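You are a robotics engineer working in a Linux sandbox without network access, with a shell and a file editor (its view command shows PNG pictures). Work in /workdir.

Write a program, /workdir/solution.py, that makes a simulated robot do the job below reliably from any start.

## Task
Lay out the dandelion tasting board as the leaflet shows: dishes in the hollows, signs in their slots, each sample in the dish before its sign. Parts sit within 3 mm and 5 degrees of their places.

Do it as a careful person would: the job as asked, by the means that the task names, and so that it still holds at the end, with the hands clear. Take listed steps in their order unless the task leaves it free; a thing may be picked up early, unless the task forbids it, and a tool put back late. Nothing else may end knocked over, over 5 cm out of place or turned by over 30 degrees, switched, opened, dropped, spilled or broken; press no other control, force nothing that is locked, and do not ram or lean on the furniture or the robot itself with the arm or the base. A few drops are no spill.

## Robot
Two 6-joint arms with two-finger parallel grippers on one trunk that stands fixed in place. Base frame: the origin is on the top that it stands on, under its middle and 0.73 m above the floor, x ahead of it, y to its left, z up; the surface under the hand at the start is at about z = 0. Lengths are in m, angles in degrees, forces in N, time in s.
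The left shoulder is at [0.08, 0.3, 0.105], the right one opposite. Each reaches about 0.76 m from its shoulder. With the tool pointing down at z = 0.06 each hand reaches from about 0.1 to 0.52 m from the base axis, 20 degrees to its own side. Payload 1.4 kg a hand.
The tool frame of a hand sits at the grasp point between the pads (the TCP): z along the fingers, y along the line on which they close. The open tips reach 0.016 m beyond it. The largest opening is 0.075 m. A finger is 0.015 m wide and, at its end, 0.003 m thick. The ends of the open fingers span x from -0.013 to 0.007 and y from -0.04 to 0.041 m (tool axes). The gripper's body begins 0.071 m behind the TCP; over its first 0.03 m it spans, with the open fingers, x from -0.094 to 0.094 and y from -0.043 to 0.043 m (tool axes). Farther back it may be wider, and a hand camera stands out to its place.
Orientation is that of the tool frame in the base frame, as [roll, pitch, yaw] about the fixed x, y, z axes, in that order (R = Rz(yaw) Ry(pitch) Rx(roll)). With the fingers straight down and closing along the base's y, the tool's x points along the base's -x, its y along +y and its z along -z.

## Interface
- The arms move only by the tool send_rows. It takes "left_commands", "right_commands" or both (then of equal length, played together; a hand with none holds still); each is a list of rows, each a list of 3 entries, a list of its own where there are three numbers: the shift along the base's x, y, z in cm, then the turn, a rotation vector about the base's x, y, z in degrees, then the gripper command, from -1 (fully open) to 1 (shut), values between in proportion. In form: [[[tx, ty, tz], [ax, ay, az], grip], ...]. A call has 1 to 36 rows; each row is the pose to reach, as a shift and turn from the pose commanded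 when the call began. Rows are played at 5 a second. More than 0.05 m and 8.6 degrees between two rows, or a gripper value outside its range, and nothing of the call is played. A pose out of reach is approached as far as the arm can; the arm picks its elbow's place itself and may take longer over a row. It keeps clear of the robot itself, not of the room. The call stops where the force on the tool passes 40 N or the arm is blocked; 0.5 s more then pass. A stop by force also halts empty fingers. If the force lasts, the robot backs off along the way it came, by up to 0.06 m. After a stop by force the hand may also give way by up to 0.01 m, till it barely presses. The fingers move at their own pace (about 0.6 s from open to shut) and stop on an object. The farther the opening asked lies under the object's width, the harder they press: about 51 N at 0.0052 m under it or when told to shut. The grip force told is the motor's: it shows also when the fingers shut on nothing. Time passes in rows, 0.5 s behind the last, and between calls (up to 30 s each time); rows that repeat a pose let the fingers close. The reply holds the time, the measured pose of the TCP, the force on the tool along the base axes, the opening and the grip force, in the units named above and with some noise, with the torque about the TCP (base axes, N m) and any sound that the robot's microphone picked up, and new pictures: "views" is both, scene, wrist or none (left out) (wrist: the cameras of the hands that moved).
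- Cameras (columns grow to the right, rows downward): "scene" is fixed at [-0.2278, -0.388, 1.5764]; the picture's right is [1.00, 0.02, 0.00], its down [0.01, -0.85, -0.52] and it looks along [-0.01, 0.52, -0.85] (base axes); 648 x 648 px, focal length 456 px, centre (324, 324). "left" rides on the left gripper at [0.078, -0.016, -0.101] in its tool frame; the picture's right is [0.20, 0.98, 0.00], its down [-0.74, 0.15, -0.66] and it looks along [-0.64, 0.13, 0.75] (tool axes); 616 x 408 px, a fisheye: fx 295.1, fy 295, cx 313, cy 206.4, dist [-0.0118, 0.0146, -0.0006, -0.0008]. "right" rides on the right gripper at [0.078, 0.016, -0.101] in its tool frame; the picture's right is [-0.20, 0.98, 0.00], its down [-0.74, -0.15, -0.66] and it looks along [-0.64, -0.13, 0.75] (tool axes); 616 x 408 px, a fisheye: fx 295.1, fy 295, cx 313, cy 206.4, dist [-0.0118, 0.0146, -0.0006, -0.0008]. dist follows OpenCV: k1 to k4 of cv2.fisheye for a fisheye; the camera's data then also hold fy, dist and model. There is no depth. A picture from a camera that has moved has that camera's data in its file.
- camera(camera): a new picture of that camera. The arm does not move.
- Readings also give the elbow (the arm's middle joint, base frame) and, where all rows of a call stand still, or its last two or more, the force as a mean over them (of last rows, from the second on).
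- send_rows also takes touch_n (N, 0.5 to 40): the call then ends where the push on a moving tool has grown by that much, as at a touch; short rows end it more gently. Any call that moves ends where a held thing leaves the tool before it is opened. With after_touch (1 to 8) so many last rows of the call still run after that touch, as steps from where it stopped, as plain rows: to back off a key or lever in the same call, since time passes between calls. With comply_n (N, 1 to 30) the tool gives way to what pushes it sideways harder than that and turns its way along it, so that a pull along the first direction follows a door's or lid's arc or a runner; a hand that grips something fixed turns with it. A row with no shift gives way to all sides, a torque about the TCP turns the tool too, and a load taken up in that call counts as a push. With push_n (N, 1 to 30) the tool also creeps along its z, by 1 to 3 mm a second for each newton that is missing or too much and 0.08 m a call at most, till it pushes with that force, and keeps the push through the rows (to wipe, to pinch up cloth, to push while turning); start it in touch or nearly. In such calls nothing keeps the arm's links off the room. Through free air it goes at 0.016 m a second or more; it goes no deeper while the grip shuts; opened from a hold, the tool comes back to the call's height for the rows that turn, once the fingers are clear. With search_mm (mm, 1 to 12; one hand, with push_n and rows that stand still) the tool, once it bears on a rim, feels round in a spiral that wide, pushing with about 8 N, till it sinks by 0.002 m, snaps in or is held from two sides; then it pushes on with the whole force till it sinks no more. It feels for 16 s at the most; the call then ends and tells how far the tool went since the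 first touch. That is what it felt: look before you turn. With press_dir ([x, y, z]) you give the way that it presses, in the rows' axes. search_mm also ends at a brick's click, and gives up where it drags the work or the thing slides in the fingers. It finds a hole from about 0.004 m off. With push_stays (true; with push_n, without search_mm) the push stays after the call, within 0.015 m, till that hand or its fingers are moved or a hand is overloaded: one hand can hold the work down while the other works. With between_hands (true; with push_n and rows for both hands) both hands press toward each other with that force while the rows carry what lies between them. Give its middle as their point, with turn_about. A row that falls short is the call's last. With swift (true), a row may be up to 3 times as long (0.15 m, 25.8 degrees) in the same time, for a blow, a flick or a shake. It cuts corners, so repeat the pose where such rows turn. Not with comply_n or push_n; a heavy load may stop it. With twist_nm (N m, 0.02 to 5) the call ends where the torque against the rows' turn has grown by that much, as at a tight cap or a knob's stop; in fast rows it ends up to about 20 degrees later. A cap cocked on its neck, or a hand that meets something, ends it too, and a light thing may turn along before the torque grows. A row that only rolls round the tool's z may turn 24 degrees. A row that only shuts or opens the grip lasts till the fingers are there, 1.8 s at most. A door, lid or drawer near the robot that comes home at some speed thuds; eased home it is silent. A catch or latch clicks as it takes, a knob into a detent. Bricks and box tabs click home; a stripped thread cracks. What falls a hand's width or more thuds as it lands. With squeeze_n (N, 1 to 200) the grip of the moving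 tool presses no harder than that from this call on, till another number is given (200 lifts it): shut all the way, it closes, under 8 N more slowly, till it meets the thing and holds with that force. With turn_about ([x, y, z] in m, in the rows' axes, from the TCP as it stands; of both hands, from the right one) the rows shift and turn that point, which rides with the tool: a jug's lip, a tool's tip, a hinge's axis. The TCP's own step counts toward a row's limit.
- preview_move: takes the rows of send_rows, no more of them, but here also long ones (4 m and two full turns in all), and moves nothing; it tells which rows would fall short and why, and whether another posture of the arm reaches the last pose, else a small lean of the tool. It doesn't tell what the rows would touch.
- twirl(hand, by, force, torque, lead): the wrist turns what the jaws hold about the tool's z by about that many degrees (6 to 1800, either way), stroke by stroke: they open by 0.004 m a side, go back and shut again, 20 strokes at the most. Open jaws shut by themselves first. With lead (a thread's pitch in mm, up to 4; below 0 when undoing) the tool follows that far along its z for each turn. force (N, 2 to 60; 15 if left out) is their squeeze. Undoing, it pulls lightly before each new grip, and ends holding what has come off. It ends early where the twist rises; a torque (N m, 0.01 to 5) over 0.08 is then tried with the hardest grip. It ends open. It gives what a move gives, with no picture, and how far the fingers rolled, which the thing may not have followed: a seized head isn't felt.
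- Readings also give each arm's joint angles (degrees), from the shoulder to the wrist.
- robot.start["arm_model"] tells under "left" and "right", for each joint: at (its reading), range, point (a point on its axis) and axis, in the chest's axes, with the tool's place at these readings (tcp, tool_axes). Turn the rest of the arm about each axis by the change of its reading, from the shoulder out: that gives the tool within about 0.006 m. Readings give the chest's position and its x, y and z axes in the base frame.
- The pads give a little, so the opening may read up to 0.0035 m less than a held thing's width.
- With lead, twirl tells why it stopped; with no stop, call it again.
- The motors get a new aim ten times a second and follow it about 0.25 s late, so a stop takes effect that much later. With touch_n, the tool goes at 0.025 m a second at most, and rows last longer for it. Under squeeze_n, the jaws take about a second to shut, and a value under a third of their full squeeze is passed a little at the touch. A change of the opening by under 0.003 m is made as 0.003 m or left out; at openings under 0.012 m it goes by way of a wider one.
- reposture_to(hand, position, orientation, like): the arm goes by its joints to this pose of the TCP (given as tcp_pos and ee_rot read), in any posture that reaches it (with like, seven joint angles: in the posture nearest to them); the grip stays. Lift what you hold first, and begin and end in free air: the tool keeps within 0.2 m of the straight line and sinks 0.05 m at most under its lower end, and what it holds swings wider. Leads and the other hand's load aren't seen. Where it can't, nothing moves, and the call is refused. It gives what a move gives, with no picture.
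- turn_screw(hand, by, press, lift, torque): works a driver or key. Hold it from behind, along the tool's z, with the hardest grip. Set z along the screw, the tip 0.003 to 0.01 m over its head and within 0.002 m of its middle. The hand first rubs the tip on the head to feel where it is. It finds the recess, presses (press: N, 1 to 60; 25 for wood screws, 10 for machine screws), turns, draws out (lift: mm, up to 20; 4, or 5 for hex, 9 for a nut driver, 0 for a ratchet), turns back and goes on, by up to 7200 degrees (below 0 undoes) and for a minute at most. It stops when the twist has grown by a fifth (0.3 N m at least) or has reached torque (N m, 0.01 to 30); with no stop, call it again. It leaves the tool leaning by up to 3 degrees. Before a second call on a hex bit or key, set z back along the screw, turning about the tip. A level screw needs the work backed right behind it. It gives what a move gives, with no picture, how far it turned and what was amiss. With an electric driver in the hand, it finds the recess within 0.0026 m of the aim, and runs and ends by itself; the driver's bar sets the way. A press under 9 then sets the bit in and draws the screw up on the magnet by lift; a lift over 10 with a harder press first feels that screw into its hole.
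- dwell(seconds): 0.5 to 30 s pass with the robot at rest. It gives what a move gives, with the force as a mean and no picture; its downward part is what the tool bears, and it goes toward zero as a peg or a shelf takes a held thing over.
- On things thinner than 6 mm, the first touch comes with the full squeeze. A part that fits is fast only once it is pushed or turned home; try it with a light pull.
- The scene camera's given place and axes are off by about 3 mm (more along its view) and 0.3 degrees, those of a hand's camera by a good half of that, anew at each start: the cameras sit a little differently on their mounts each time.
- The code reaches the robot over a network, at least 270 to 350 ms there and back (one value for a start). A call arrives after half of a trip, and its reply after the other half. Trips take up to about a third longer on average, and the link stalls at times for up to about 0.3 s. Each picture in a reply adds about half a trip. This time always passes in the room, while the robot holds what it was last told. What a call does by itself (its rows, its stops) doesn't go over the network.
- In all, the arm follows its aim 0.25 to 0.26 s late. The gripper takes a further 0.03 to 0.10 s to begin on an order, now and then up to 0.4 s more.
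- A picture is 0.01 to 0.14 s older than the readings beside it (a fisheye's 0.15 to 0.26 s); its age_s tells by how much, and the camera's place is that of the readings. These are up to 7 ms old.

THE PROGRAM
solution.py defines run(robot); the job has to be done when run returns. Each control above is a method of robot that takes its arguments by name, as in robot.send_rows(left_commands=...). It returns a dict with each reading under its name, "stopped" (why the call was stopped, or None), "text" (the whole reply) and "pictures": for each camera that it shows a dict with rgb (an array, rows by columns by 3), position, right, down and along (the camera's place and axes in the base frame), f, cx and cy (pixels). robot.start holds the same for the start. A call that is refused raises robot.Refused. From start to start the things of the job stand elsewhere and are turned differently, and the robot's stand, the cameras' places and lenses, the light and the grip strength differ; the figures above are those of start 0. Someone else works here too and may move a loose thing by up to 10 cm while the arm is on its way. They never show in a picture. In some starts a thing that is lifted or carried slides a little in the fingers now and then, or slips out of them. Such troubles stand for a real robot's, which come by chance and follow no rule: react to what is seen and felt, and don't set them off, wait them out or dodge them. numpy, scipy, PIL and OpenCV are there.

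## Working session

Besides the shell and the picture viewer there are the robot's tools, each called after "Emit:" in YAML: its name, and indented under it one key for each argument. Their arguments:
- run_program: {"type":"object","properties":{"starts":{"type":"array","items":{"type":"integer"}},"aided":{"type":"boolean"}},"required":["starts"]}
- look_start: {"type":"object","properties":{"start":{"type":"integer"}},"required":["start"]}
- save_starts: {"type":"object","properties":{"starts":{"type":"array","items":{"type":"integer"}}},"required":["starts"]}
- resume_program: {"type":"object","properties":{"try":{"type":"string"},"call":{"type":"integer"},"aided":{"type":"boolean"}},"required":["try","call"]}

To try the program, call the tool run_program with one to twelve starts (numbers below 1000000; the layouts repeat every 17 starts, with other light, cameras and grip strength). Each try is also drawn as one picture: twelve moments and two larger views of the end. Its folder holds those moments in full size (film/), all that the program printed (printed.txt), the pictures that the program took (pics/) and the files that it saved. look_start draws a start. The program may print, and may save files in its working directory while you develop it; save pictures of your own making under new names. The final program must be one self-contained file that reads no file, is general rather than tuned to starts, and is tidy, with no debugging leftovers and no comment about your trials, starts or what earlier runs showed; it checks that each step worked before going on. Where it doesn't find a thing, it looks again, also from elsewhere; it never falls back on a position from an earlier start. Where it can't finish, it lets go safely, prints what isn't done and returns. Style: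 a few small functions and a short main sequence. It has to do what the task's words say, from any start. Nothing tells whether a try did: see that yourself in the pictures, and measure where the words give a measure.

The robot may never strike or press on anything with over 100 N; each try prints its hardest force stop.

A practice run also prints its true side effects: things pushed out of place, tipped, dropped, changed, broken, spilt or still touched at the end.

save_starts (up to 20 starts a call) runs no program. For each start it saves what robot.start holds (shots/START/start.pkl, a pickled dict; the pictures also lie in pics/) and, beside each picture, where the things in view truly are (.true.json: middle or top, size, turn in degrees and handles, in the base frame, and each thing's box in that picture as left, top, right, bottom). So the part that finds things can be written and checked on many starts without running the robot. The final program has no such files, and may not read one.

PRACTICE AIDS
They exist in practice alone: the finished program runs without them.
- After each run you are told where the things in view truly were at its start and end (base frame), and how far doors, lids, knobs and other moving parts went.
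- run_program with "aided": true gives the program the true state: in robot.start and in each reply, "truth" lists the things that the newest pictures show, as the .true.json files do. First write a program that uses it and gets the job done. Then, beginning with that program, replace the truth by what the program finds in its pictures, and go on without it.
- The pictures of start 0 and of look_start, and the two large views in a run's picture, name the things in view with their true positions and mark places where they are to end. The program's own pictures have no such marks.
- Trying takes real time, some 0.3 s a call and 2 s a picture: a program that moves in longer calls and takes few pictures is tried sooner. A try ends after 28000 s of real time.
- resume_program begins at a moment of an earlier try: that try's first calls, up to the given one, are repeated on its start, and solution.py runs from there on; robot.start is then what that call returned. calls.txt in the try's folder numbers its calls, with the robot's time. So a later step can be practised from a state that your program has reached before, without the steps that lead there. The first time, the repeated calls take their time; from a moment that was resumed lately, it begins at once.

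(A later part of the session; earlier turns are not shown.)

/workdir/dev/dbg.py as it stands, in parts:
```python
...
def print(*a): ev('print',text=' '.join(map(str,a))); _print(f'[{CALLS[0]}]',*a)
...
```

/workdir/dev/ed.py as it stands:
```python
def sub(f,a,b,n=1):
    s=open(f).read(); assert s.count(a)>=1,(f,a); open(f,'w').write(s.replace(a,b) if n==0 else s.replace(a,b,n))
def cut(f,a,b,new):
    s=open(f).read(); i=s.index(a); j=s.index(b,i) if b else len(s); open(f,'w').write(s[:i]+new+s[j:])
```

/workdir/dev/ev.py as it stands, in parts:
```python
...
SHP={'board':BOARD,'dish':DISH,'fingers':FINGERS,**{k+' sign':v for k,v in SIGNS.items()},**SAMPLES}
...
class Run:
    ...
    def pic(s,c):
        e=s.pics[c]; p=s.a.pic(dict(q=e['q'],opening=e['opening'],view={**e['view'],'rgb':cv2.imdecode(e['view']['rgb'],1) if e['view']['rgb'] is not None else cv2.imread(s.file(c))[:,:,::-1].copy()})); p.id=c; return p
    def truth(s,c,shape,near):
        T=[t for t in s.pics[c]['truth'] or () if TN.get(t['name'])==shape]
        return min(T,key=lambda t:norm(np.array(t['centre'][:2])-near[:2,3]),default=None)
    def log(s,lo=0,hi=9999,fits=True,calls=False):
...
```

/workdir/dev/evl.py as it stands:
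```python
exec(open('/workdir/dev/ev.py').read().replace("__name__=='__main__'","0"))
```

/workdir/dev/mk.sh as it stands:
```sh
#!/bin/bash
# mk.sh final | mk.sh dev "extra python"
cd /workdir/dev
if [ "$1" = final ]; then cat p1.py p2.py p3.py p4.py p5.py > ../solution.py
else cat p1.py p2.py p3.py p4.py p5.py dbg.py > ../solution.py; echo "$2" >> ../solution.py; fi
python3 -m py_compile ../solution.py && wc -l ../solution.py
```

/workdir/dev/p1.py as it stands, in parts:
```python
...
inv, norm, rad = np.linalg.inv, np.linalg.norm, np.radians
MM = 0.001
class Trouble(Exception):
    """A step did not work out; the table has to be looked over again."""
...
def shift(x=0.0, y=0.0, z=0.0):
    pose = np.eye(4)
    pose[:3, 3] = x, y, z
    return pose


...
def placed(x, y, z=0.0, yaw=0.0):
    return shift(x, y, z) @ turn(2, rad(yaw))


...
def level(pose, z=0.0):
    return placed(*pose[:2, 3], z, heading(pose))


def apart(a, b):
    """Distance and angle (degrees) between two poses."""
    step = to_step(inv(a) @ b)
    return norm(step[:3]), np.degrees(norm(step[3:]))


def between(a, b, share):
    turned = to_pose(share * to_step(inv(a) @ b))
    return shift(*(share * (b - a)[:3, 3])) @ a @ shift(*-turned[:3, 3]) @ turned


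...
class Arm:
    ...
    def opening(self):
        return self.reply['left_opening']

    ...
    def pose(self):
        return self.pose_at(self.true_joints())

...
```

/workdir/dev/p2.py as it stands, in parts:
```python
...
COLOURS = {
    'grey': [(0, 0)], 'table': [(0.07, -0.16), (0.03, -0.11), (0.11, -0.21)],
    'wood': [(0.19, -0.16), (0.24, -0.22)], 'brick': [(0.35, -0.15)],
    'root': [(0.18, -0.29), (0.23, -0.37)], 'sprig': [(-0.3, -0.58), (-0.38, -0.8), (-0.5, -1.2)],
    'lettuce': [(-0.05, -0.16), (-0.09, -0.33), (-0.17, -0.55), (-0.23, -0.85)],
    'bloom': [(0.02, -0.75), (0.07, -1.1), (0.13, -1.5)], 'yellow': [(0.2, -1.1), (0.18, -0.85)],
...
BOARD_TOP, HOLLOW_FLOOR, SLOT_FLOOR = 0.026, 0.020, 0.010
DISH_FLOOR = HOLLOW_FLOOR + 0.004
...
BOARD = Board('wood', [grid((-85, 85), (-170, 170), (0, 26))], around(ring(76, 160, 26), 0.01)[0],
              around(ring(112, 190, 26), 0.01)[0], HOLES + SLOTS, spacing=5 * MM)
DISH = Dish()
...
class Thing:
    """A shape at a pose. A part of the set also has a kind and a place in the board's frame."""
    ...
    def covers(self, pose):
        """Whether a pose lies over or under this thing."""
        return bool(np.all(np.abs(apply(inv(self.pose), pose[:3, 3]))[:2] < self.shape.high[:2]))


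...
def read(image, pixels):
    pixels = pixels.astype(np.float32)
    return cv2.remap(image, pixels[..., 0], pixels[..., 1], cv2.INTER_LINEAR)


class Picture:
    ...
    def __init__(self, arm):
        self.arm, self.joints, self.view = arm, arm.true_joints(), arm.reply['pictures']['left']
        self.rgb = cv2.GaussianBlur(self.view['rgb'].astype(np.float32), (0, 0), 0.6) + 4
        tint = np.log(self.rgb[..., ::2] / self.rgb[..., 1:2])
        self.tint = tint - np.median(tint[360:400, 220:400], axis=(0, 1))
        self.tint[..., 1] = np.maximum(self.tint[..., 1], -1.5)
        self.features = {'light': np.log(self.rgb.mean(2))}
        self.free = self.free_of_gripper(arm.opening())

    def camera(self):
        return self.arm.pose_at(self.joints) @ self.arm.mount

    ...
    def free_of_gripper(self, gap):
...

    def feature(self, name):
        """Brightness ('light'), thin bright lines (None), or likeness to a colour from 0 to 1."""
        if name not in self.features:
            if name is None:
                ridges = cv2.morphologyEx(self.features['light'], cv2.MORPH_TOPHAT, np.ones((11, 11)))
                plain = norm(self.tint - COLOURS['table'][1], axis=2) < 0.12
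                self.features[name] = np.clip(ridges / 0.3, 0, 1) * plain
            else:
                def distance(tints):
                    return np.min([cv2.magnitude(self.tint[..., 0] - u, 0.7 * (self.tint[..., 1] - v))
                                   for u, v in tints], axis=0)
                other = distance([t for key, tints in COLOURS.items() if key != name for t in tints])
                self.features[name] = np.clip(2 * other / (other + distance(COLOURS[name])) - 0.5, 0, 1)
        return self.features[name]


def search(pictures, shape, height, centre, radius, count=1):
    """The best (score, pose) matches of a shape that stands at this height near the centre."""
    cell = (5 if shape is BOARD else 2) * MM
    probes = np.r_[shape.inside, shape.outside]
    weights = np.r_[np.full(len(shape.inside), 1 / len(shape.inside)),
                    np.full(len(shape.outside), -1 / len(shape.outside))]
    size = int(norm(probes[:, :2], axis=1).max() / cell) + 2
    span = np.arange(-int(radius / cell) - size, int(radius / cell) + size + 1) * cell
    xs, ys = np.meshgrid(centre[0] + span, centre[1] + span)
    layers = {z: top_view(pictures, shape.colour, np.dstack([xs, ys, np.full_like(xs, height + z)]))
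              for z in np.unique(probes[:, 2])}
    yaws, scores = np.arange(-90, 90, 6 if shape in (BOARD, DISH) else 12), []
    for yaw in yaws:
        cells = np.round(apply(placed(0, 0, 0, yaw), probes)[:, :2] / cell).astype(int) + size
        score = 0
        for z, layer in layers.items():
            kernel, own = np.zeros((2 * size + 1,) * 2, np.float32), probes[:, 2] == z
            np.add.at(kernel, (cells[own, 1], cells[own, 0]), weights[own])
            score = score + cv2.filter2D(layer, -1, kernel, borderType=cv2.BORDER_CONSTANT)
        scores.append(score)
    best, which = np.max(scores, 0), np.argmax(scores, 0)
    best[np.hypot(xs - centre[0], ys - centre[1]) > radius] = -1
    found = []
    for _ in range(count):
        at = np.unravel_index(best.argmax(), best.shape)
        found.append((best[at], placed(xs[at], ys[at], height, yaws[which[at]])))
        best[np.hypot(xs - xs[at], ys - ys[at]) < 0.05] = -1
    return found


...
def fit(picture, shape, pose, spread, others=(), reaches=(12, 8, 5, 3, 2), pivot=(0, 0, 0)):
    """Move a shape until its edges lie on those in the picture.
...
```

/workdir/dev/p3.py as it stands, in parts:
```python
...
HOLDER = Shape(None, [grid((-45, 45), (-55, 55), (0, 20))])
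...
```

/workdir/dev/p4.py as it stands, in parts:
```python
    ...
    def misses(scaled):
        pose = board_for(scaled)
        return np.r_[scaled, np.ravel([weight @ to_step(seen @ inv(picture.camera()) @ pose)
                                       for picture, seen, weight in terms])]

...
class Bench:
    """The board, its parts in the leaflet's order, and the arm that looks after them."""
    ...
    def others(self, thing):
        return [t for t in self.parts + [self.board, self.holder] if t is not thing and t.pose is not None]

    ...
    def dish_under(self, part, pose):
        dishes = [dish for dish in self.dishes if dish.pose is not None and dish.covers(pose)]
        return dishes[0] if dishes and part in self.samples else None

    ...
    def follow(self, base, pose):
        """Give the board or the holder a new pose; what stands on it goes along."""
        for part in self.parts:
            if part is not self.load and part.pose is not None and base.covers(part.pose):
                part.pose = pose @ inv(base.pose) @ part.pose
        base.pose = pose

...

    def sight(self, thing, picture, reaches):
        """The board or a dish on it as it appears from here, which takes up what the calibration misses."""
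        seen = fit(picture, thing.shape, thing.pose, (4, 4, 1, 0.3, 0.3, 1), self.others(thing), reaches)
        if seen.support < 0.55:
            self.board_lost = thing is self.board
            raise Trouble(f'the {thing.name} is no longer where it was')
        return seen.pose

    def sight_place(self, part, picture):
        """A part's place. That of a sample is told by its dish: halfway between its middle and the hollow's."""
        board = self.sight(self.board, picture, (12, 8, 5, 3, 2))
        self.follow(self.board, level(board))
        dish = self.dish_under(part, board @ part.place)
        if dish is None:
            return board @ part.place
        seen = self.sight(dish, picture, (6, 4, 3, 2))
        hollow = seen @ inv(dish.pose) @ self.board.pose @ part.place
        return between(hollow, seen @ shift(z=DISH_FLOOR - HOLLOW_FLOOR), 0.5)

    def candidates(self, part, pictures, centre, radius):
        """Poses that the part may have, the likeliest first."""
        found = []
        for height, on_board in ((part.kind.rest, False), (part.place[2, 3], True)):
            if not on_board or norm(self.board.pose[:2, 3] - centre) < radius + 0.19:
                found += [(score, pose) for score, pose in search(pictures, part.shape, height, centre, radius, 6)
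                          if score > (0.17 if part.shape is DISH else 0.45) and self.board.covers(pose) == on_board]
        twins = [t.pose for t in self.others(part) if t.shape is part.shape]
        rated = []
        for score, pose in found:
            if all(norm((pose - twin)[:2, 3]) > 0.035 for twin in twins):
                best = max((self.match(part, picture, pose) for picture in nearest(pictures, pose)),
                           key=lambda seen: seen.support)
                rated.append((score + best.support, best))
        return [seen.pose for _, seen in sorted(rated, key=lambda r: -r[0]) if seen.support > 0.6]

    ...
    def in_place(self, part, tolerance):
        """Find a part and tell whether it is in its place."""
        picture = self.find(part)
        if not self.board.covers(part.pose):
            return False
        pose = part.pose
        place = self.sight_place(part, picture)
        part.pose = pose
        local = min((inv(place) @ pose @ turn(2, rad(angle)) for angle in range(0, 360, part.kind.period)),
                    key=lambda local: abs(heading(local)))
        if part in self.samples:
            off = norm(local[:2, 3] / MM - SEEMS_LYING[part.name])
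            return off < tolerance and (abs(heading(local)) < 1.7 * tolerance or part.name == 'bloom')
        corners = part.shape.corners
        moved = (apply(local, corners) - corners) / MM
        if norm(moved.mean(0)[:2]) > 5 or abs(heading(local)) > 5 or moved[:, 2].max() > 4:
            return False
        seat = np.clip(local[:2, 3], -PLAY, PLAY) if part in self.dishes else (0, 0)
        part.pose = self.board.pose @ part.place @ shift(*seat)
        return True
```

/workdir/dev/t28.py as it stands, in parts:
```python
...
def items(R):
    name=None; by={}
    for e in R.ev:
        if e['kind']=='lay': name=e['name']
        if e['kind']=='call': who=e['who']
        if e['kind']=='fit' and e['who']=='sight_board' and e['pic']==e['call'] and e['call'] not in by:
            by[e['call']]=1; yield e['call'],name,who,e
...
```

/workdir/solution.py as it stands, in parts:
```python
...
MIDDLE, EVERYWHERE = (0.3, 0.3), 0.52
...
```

```bash
cd /workdir/dev; cat > t47.py <<'EOF'
exec(open("/workdir/dev/obs.py").read().split("if __name__=='__main__':\n    O=")[0])
rng=np.random.default_rng(1); out=collections.defaultdict(list)
for n in sorted(glob.glob('/workdir/runs/019*')):
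    R=Run(os.path.basename(n)); who={e['call']:e['who'] for e in R.ev if e['kind']=='call'}; cnt=collections.Counter(); name=None
    for e in R.ev:
        if e['kind']=='lay': name=e['name']
        if e['kind']=='fit' and e['who']=='sight_place' and e['shape']=='dish':
            c=e['call']; kind=(name,'check' if 'find' in who[c] else 'go' if 'go' in who[c] else 'hover'); cnt[kind]+=1
            if cnt[kind]>(2 if kind[1]=='hover' else 1): continue
            p=R.pic(c); T=[Thing(o,SHP.get(o,HOLDER),q) for o,q in e['others']]; B=[t for t in T if t.name=='board'][0]; D=Thing('dish',DISH,e['start']); T.append(D)
            t=R.truth(c,'dish',e['start'])
            if not t: continue
            ch=D.pose@placed(*rng.normal(0,2*MM,2),0,rng.normal(0,.5))@inv(D.pose)
            def mv(ch):
                for x in T:
                    if x is B or (B.covers(x.pose) and x.name!=name): x.pose=ch@x.pose
            mv(ch); b=fit(p,BOARD,B.pose,(4,4,1,.3,.3,1),[x for x in T if x is not B],(12,8,5,3,2)); mv(level(b.pose)@inv(B.pose))
            d=fit(p,DISH,D.pose,(4,4,1,.3,.3,1),[x for x in T if x is not D],(6,4,3,2))
            out[kind].append((b.support,d.support,*((inv(D.pose)@d.pose)[:2,3]*1000)))
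            if d.support<.88 or b.support<.7: print(n[-3:],c,kind,'%.2f %.2f'%(b.support,d.support),(inv(D.pose)@d.pose)[:2,3]*1000)
for k,v in sorted(out.items()): v=np.array(v); print(k,len(v),'min sup',v[:,:2].min(0),'mean',v.mean(0),'max move',abs(v[:,2:]).max(0))
EOF
python3 t47.py
```

```text
107 450 ('bloom', 'hover') 0.00 1.00 [1.74 0.49]
108 395 ('bloom', 'go') 0.59 1.00 [2.37 0.94]
111 305 ('bloom', 'hover') 0.00 1.00 [1.31 1.42]
('bloom', 'check') 10 min sup [0.79 0.99] mean [0.88 1.   1.06 0.09] max move [1.71 0.74]
('bloom', 'go') 10 min sup [0.59 1.  ] mean [0.85 1.   0.01 0.29] max move [2.37 2.93]
('bloom', 'hover') 20 min sup [0.   0.98] mean [0.89 1.   0.   0.28] max move [1.74 3.89]
('lettuce', 'check') 10 min sup [0.82 0.95] mean [0.92 0.98 0.42 0.64] max move [1.6  1.43]
('lettuce', 'go') 10 min sup [0.79 0.94] mean [ 0.93  0.98  0.26 -0.1 ] max move [1.4  0.51]
('lettuce', 'hover') 20 min sup [0.84 0.91] mean [ 0.96  0.97 -0.08 -0.13] max move [1.92 0.62]
('root', 'check') 8 min sup [0.85 0.97] mean [ 0.93  1.    0.75 -0.12] max move [1.77 0.98]
('root', 'go') 10 min sup [0.74 0.99] mean [0.88 1.   1.04 0.21] max move [3.03 0.57]
('root', 'hover') 20 min sup [0.78 0.98] mean [0.93 1.   0.79 0.21] max move [1.89 0.6 ]
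('sprig', 'check') 9 min sup [0.83 0.96] mean [ 0.92  0.99  0.35 -0.1 ] max move [1.04 0.86]
('sprig', 'go') 9 min sup [0.86 0.96] mean [ 0.96  0.99 -0.06 -0.18] max move [1.17 1.27]
('sprig', 'hover') 18 min sup [0.87 0.9 ] mean [ 0.97  0.96 -0.19 -0.35] max move [1.25 1.31]
```

```bash
cd /workdir/dev; python3 - <<'EOF'
from ed import *
cut('p4.py',"    def sight(self, thing, picture, reaches):","    def candidates(",'''    def sight_place(self, part, picture):
        """A part's place as it appears from here, which takes up what the calibration misses.

        That of a sample is told by its dish, and lies halfway between the middles of dish and hollow.
        """
        def sight(thing, reaches):
            return fit(picture, thing.shape, thing.pose, (4, 4, 1, 0.3, 0.3, 1), self.others(thing), reaches)

        seen = sight(self.board, (12, 8, 5, 3, 2))
        if seen.support > 0.55:
            self.follow(self.board, level(seen.pose))
        dish = self.dish_under(part, self.board.pose @ part.place)
        seen = sight(dish, (6, 4, 3, 2)) if dish else seen
        if seen.support <= (0.8 if dish else 0.55):
            self.board_lost = True
            raise Trouble(f'the place of the {part.name} is no longer where it was')
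        if not dish:
            return seen.pose @ part.place
        hollow = seen.pose @ inv(dish.pose) @ self.board.pose @ part.place
        return between(hollow, seen.pose @ shift(z=DISH_FLOOR - HOLLOW_FLOOR), 0.5)

''')
sub('p4.py',"""        if not self.board.covers(part.pose):
            return False
        pose = part.pose
""","""        pose = part.pose
        if apart(pose, self.board.pose @ part.place)[0] > 0.012:
            return False
""")
EOF
./mk.sh dev ""; sed -n '/def candidates/,$p' p4.py
```

```text
1371 ../solution.py
    def candidates(self, part, pictures, centre, radius):
        """Poses that the part may have, the likeliest first."""
        found = []
        for height, on_board in ((part.kind.rest, False), (part.place[2, 3], True)):
            if not on_board or norm(self.board.pose[:2, 3] - centre) < radius + 0.19:
                found += [(score, pose) for score, pose in search(pictures, part.shape, height, centre, radius, 6)
                          if score > (0.17 if part.shape is DISH else 0.45) and self.board.covers(pose) == on_board]
        twins = [t.pose for t in self.others(part) if t.shape is part.shape]
        rated = []
        for score, pose in found:
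            if all(norm((pose - twin)[:2, 3]) > 0.035 for twin in twins):
                best = max((self.match(part, picture, pose) for picture in nearest(pictures, pose)),
                           key=lambda seen: seen.support)
                rated.append((score + best.support, best))
        return [seen.pose for _, seen in sorted(rated, key=lambda r: -r[0]) if seen.support > 0.6]

    def match(self, part, picture, pose):
        """Fit a part near a rough pose; a long sample is tried both ways round and is greener at its tip."""
        def rating(seen):
            ends = apply(inv(picture.camera()) @ seen.pose, grid((-35, -32, 32, 35), [0], [11]))
            blue = read(picture.tint, picture.pixels(ends)[None])[0, :, 1]
            return seen.support + 0.5 * (blue[:2].mean() - blue[2:].mean())

        ways = (0, 180) if part in self.samples and part.kind.period == 360 else (0,)
        starts = [pose @ turn(2, rad(way)) @ shift(-part.shape.bulk) for way in ways]
        return max((self.refit(part, picture, start, 10, (16, 12, 8, 5, 3, 2)) for start in starts), key=rating)

    def refit(self, part, picture, pose, yaw=10, reaches=(12, 8, 5, 3, 2)):
        """Fit a resting part; the outline of a sample tells too little about its height."""
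        spread = (8, 8, 0.5, 0.5, 0.5, yaw) if part in self.samples else (8, 8, 2, 1.5, 1.5, yaw)
        return fit(picture, part.shape, pose, spread, self.others(part), reaches)

    def spot(self, part, picture, guess):
        """The part's pose if this picture shows it near the guess."""
        seen = self.refit(part, picture, guess)
        if seen.support > 0.8:
            return seen.pose
        return next(iter(self.candidates(part, [picture], guess[:2, 3], 0.07)), None)

    def find(self, part):
        """Look for a part where it was last seen, else all over the table. Gives the picture."""
        if self.board_lost:
            self.sweep(0)
        before = part.pose
        guesses = [] if before is None else [before]
        for twist in (0, 12, None):
            for guess in guesses[:3]:
                self.arm.gap = WIDEST
                picture = self.go(view_of(self.arm, guess))
                pose = self.spot(part, picture, guess)
                if pose is not None:
                    if self.in_holder(part, before) and abs(pose[2, 3] - before[2, 3]) < 5 * MM:
                        self.follow(self.holder, level(pose @ inv(before) @ self.holder.pose))
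                    part.pose = pose
                    return picture
            part.pose = None
            if twist is not None:
                guesses = self.candidates(part, self.sweep(twist), MIDDLE, EVERYWHERE)
        raise Trouble(f'the {part.name} is not to be seen')

    def in_holder(self, part, pose):
        known = pose is not None and self.holder.pose is not None
        return part in self.signs and known and pose[2, 2] > 0.95 and self.holder.covers(pose)

    def in_place(self, part, tolerance):
        """Find a part and tell whether it is in its place."""
        picture = self.find(part)
        pose = part.pose
        if apart(pose, self.board.pose @ part.place)[0] > 0.012:
            return False
        place = self.sight_place(part, picture)
        part.pose = pose
        local = min((inv(place) @ pose @ turn(2, rad(angle)) for angle in range(0, 360, part.kind.period)),
                    key=lambda local: abs(heading(local)))
        if part in self.samples:
            off = norm(local[:2, 3] / MM - SEEMS_LYING[part.name])
            return off < tolerance and (abs(heading(local)) < 1.7 * tolerance or part.name == 'bloom')
        corners = part.shape.corners
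        moved = (apply(local, corners) - corners) / MM
        if norm(moved.mean(0)[:2]) > 5 or abs(heading(local)) > 5 or moved[:, 2].max() > 4:
            return False
        seat = np.clip(local[:2, 3], -PLAY, PLAY) if part in self.dishes else (0, 0)
        part.pose = self.board.pose @ part.place @ shift(*seat)
        return True
```

```bash
cd /workdir/runs; for d in 019_* x19_*; do echo $d $(ls -lt --time-style=+%H:%M:%S $d/pics 2>/dev/null | awk 'NR==2{a=$6} END{print $6, a, NR}') $(stat -c %y $d/printed.txt | cut -c12-19); done; cat x19_start113/printed.txt | tail -3; ps aux --sort=-rss | head -5 | cut -c1-150
```

```text
019_start102 00:00:00 00:00:00 353 22:58:02
019_start106 00:00:00 00:00:00 543 23:11:05
019_start107 00:00:00 00:00:00 601 23:20:21
019_start108 00:00:00 00:00:00 583 23:19:25
019_start109 00:00:00 00:00:00 415 23:03:47
019_start110 00:00:00 00:00:00 417 23:02:25
019_start111 00:00:00 00:00:00 417 23:03:20
019_start112 00:00:00 00:00:00 435 23:04:33
019_start114 00:00:00 00:00:00 361 22:57:22
019_start118 00:00:00 00:00:00 409 23:01:39
x19_start104 00:00:00 00:00:00 41 22:24:05
x19_start113 00:00:00 00:00:00 41 22:24:55
USER       PID %CPU %MEM    VSZ   RSS TTY      STAT START   TIME COMMAND
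root         1  0.5  0.3  66100 13756 ?        S<Ll 15:15   2:57 /process_api --firecracker-init --addr 0.0.0.0:2024 --max-ws-buffer-size 32768 --bloc
agent    10471  0.0  0.1   7112  4232 ?        R    23:52   0:00 ps aux --sort=-rss
agent      444  0.0  0.0   5976  3472 ?        Ss   15:15   0:00 bash /dev/fd/3
```

```bash
cd /workdir/dev; cat > t48.py <<'EOF'
exec(open('/workdir/dev/evl.py').read())
import resource
rss=lambda: resource.getrusage(0).ru_maxrss//1024
R=Run(sys.argv[1]); print('base',rss()); lay=[e['call'] for e in R.ev if e['kind']=='lay'][0]
P=[R.pic(c) for c in R.pics if c<=lay]; print(len(P),'pics',rss()); t0=time.time()
b=Bench(R.a); b.board.pose=search(P,BOARD,0,MIDDLE,EVERYWHERE)[0][1]; print('board',rss(),time.time()-t0); b.board.pose=R.D['state']['board']
for part in b.parts:
    c=b.candidates(part,P,MIDDLE,EVERYWHERE); part.pose=c[0] if c else None; print(part.name,len(c),rss(),round(time.time()-t0,1),end='; ')
EOF
python3 t48.py 019_start102; python3 - <<'EOF'
from ed import *
cut('p2.py',"        self.features = {'light'","\n    def camera(self):",'''        self.light = np.log(self.rgb.mean(2))
        self.free = self.free_of_gripper(arm.opening())
''')
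cut('p2.py',"    def feature(self, name):","\n\ndef search(",'''    @functools.lru_cache(maxsize=40)
    def feature(self, name):
        """Brightness ('light'), thin bright lines (None), or likeness to a colour from 0 to 1."""
        def distance(tints):
            return functools.reduce(np.minimum, (cv2.magnitude(self.tint[..., 0] - u, 0.7 * (self.tint[..., 1] - v))
                                                 for u, v in tints))

        if name == 'light':
            return self.light
        if name is None:
            ridges = cv2.morphologyEx(self.light, cv2.MORPH_TOPHAT, np.ones((11, 11)))
            return np.clip(ridges / 0.3, 0, 1) * (norm(self.tint - COLOURS['table'][1], axis=2) < 0.12)
        other = distance([tint for key, tints in COLOURS.items() if key != name for tint in tints])
        return np.clip(2 * other / (other + distance(COLOURS[name])) - 0.5, 0, 1)
''')
EOF
echo; python3 t48.py 019_start102
```

```text
base 101
17 pics 237
board 308 0.4271385669708252
dish for the root 4 428 2.2; dish for the bloom 3 428 3.8; dish for the sprig 2 428 5.3; dish for the lettuce 1 428 6.7; root sign 1 428 11.9; bloom sign 1 428 17.2; sprig sign 1 428 22.6; lettuce sign 1 437 28.0; sprig 1 452 29.6; lettuce 1 473 31.2; root 2 497 32.9; bloom 1 510 34.3; 
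base 101
17 pics 237
board 288 0.36661505699157715
dish for the root 4 407 2.3; dish for the bloom 3 407 3.9; dish for the sprig 2 407 5.7; dish for the lettuce 1 407 7.3; root sign 1 407 13.1; bloom sign 1 407 18.8; sprig sign 1 407 24.4; lettuce sign 1 407 30.1; sprig 1 407 31.6; lettuce 1 407 33.1; root 2 407 34.7; bloom 1 407 36.0; 
```

```bash
cd /workdir/dev; ls; cat mk.sh; wc -l p?.py dbg.py; cat p1.py
```

```text
a.txt
all_left0.png
all_left1.png
all_scene0.png
all_scene1.png
b.txt
base0.py
bfit.py
c1.pkl
c13.pkl
c3.pkl
d0.py
dbg.py
ds0.pkl
ds11.pkl
ds12.pkl
ds15.pkl
ds2.pkl
ds20.pkl
ds5.pkl
ds8.pkl
ds9.pkl
e1.py
e2.py
e3.py
e4.py
ed.py
ev.py
evl.py
fits.pkl
geo.py
kin.py
lay.py
lg.py
m.png
m1.py
m2.png
m2.py
m3.py
m4.py
m5.py
m6.py
mfit.py
mk.sh
mont.py
obs.pkl
obs.py
off.py
old17
old18
p1.py
p2.py
p3.py
p4.py
p4_old.py
p5.py
shp.py
sobs.pkl
summ.py
t1.py
t10.py
t11.py
t12.py
t13.py
t14.py
t15.py
t16.py
t17.py
t18.py
t19.py
t2.py
t20.py
t21.py
t22.py
t23.py
t24.py
t25.py
t26.py
t27.py
t28.py
t29.py
t3.py
t30.py
t31.py
t32.py
t33.py
t34.py
t35.py
t36.py
t37.py
t38.py
t39.py
t4.py
t40.py
t41.py
t42.py
t43.py
t44.py
t45.py
t46.py
t47.py
t48.py
t5.py
t6.py
t7.py
t8.py
t9.py
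vis.py
#!/bin/bash
# mk.sh final | mk.sh dev "extra python"
cd /workdir/dev
if [ "$1" = final ]; then cat p1.py p2.py p3.py p4.py p5.py > ../solution.py
else cat p1.py p2.py p3.py p4.py p5.py dbg.py > ../solution.py; echo "$2" >> ../solution.py; fi
python3 -m py_compile ../solution.py && wc -l ../solution.py
  258 p1.py
  357 p2.py
  166 p3.py
  265 p4.py
  255 p5.py
   69 dbg.py
 1370 total
"""Lay out the dandelion tasting board with the left arm and the camera on its wrist.

Lengths are in metres and poses are 4x4 matrices. The world frame lies on the table.
A thing's own frame lies under its middle, with x pointing away from the robot once
the thing is in its place.
"""
import collections
import contextlib
import copy
import functools
import itertools

import cv2
import numpy as np
from scipy.ndimage import gaussian_filter1d
from scipy.optimize import least_squares
from scipy.spatial import ConvexHull
from scipy.spatial.transform import Rotation

inv, norm, rad = np.linalg.inv, np.linalg.norm, np.radians
MM = 0.001


class Trouble(Exception):
    """A step did not work out; the table has to be looked over again."""


# ---------------------------------------------------------------- poses

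def shift(x=0.0, y=0.0, z=0.0):
    pose = np.eye(4)
    pose[:3, 3] = x, y, z
    return pose


def turn(axis, angle):
    """Turn about the x, y or z axis (0, 1, 2) by an angle in radians."""
    pose, i, j = np.eye(4), (axis + 1) % 3, (axis + 2) % 3
    pose[i, i] = pose[j, j] = np.cos(angle)
    pose[j, i], pose[i, j] = np.sin(angle), -np.sin(angle)
    return pose


def placed(x, y, z=0.0, yaw=0.0):
    return shift(x, y, z) @ turn(2, rad(yaw))


def pointing(tilt=0.0, lean=0.0):
    """Fingers down and closing along y, their tips tilted ahead and leaning to the left."""
    return turn(0, rad(lean)) @ turn(1, np.pi - rad(tilt))


def to_pose(step):
    pose = shift(*step[:3])
    pose[:3, :3] = cv2.Rodrigues(np.array(step[3:6], float))[0]
    return pose


def to_step(pose):
    return np.r_[pose[:3, 3], Rotation.from_matrix(pose[:3, :3]).as_rotvec()]


def apply(pose, points):
    return np.asarray(points) @ pose[:3, :3].T + pose[:3, 3]


def heading(pose):
    return np.degrees(np.arctan2(pose[1, 0], pose[0, 0]))


def level(pose, z=0.0):
    return placed(*pose[:2, 3], z, heading(pose))


def apart(a, b):
    """Distance and angle (degrees) between two poses."""
    step = to_step(inv(a) @ b)
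    return norm(step[:3]), np.degrees(norm(step[3:]))


def between(a, b, share):
    turned = to_pose(share * to_step(inv(a) @ b))
    return shift(*(share * (b - a)[:3, 3])) @ a @ shift(*-turned[:3, 3]) @ turned


# ---------------------------------------------------------------- arm

BASE = np.array([0.06, 0.3, 0.105])
SHOULDER, UPPER_ARM, FOREARM, WRIST = 0.02, 0.264, (-0.06, 0, 0.245), 0.0741
HAND = np.array([0.044, 0, 0.1661])
LOWEST, HIGHEST = rad([-140, -83, 27, -83, 8, -112]), rad([165, 113, 170, 83, 172, 112])
WIDEST = 0.075
BACKLASH = rad(0.18)
SHAKE = rad([1, 1, -1, 1, 1, -1])  # turns every joint, yet hardly moves the fingertips


def forward(q):
    """Tool pose for six joint angles."""
    return (shift(*BASE) @ turn(2, -q[0]) @ shift(SHOULDER) @ turn(1, q[1]) @ shift(z=UPPER_ARM)
            @ turn(1, q[2]) @ shift(*FOREARM) @ turn(1, q[3]) @ shift(z=WRIST)
            @ turn(0, np.pi / 2 - q[4]) @ turn(2, -q[5]) @ shift(*HAND))


def inverse(pose):
    """Joint angles for a tool pose; the elbow comes out straight where the pose is too far."""
    wrist = pose[:3, 3] - pose[:3, :3] @ HAND - BASE
    azimuth = np.arctan2(wrist[1], wrist[0])
    m = turn(2, -azimuth) @ pose
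    pitch = np.arctan2(m[0, 2], m[2, 2]) % (2 * np.pi)
    out = np.hypot(wrist[0], wrist[1]) - SHOULDER - WRIST * np.sin(pitch)
    up = wrist[2] - WRIST * np.cos(pitch)
    lower, crook = norm(FOREARM), np.arctan2(-FOREARM[0], FOREARM[2])
    bend = np.arccos(np.clip((out**2 + up**2 - UPPER_ARM**2 - lower**2) / (2 * UPPER_ARM * lower), -1, 1))
    lift = np.arctan2(out, up) - np.arctan2(lower * np.sin(bend), UPPER_ARM + lower * np.cos(bend))
    return np.array([-azimuth, lift, bend + crook, pitch - lift - bend - crook,
                     np.pi / 2 + np.arcsin(np.clip(m[1, 2], -1, 1)), -np.arctan2(m[1, 0], m[1, 1])])


def row_count(a, b):
    """How many rows it takes from one set of joint angles to another."""
    distance, angle = apart(forward(a), forward(b))
    return int(max(distance / 0.04, angle / 7)) + 1


def tool_reading(reply):
    pose = shift(*reply['left_tcp_pos'])
    pose[:3, :3] = Rotation.from_euler('xyz', reply['left_ee_rot'], degrees=True).as_matrix()
    return pose


class Arm:
    """The left arm. It takes true poses: its calibration turns them into joint readings."""

    def __init__(self, robot):
        self.robot, self.reply = robot, robot.start
        view = robot.start['pictures']['left']
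        camera = shift(*view['position'])
        camera[:3, :3] = Rotation.from_matrix(np.c_[view['right'], view['down'], view['along']]).as_matrix()
        self.given_mount = inv(tool_reading(self.reply)) @ camera
        self.aim = self.sent = self.first_joints = self.joints()
        self.sag = np.zeros(6)  # how far each joint has to be told beyond its aim
        self.gap, self.squeeze, self.slack = WIDEST, 20, 0.0
        self.set_errors(np.zeros(18))

    def set_errors(self, errors):
        """Errors of the six joint readings, of the arm's stand and of the camera's mount."""
        self.errors, self.offsets = errors, errors[:6]
        drift = forward(self.first_joints) - forward(self.first_joints + self.offsets)
        self.stand = to_pose(errors[6:12]) @ shift(*drift[:3, 3])
        self.from_world = inv(self.stand)
        self.mount = to_pose(errors[12:]) @ self.given_mount

    def joints(self):
        return inverse(tool_reading(self.reply))

    def opening(self):
        return self.reply['left_opening']

    def pose_at(self, q):
        return self.stand @ forward(q + self.offsets)

    def joints_for(self, pose):
        return inverse(self.from_world @ pose) - self.offsets

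    def true_joints(self):
        return self.joints() + [self.slack, 0, 0, 0, 0, 0]

    def pose(self):
        return self.pose_at(self.true_joints())

    def reaches(self, pose, spare=0.0):
        q = self.joints_for(pose)
        return bool(np.all(q > LOWEST + rad(spare)) and np.all(q < HIGHEST - rad(spare)))

    def rows(self, path):
        """Joint angles as rows for the robot."""
        origin, grip = forward(self.sent), float(np.clip(1 - 2 * self.gap / WIDEST, -1, 1))
        return [[(100 * (pose - origin)[:3, 3]).tolist(), np.degrees(to_step(pose @ inv(origin))[3:]).tolist(), grip]
                for pose in map(forward, path)]

    def allows(self, poses, gap):
        """Whether the robot's check against its own body lets the hand, so far open, go through these poses."""
        if gap != self.gap:
            self.grip(gap)
        path = [self.joints_for(pose) for pose in poses]
        rows = self.rows(list(np.linspace(self.aim, path[0], 7)[1:]) + path[1:])
        return 'fall short' not in self.robot.preview_move(left_commands=rows)['text']

    def play(self, path, view=False):
        """Move through a list of joint angles."""
        stops = [self.sent] + [np.clip(q + self.sag, LOWEST - rad(1), HIGHEST + rad(1)) for q in path]
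        orders = np.vstack([np.linspace(a, b, row_count(a, b) + 1)[1:] for a, b in zip(stops, stops[1:])])
        swung = [step for step in np.diff(stops, axis=0)[:, 0] if abs(step) > 2 * BACKLASH]
        self.slack = -BACKLASH * np.sign(swung[-1]) if swung else self.slack
        while len(orders):
            chunk, orders = orders[:36], orders[36:]
            shown = 'wrist' if view and not len(orders) else 'none'
            try:
                self.reply = self.robot.send_rows(left_commands=self.rows(chunk), views=shown, squeeze_n=self.squeeze)
            except self.robot.Refused as refusal:
                raise Trouble(refusal) from refusal
            self.sent = chunk[-1]
            if self.reply['stopped']:
                self.aim = self.sent = self.joints()
                raise Trouble(self.reply['stopped'])
            if 'out of reach' in self.reply['text']:
                self.aim, self.sent = self.joints(), self.joints() + self.sag
                raise Trouble('the arm is in its own way')
        self.aim = path[-1]

    def rows_along(self, course, pace):
        """Joint angles along course(0..1), easing in and out, about `pace` apart at most."""
        poses = [forward(course(share)) for share in np.linspace(0, 1, 9)]
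        steps = np.array([apart(a, b) for a, b in zip(poses, poses[1:])])
        count = int(8 * np.pi / 2 * max(steps[:, 0].max() / pace, steps[:, 1].max() / 6)) + 1
        return [course(0.5 - 0.5 * np.cos(np.pi * k / count)) for k in range(1, count + 1)]

    def line_to(self, goal, pace):
        if not self.reaches(goal, -1):
            raise Trouble('the arm does not reach that far')
        start = self.pose_at(self.aim)
        return self.rows_along(lambda share: self.joints_for(between(start, goal, share)), pace)

    def slide(self, goal, pace=0.012):
        """Go to a pose along a straight line."""
        self.play(self.line_to(goal, pace))

    def swing(self, *goals):
        """Go through poses by the joints, and take a picture at the last."""
        stops = [self.aim] + [self.joints_for(goal) for goal in goals]
        path = [q for a, b in zip(stops, stops[1:]) for q in self.rows_along(lambda share: a + share * (b - a), 0.03)]
        self.play(path + stops[-1:] * 8, view=True)
        return Picture(self)

    def settle(self, goal, learn=0.6, pace=0.012):
        """Slide to a pose, shake off the joints' friction and take a picture.

        The share `learn` of what the joints then lack is made up for in later moves. A share
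        under 1 is for moves that may end on something, and is kept from making the arm press.
        """
        path = self.line_to(goal, pace)
        self.play(path + [path[-1] + SHAKE * k / 10 * (-1)**k for k in range(10, -1, -1)] + path[-1:], view=True)
        most = rad(2.5 if learn == 1 else 0.25)
        self.sag = np.clip(self.sag + np.clip(learn * (self.aim - self.joints()), -most, most), -rad(2.5), rad(2.5))
        self.slack = 0.0
        return Picture(self)

    def held_up(self):
        """How far the hand has stayed above its aim."""
        return (self.pose() - self.pose_at(self.aim))[2, 3]

    def grip(self, gap, squeeze=20):
        self.gap, self.squeeze = gap, squeeze
        self.play([self.aim] * 6)

    def look(self):
        self.play([self.aim], view=True)
        return Picture(self)
```

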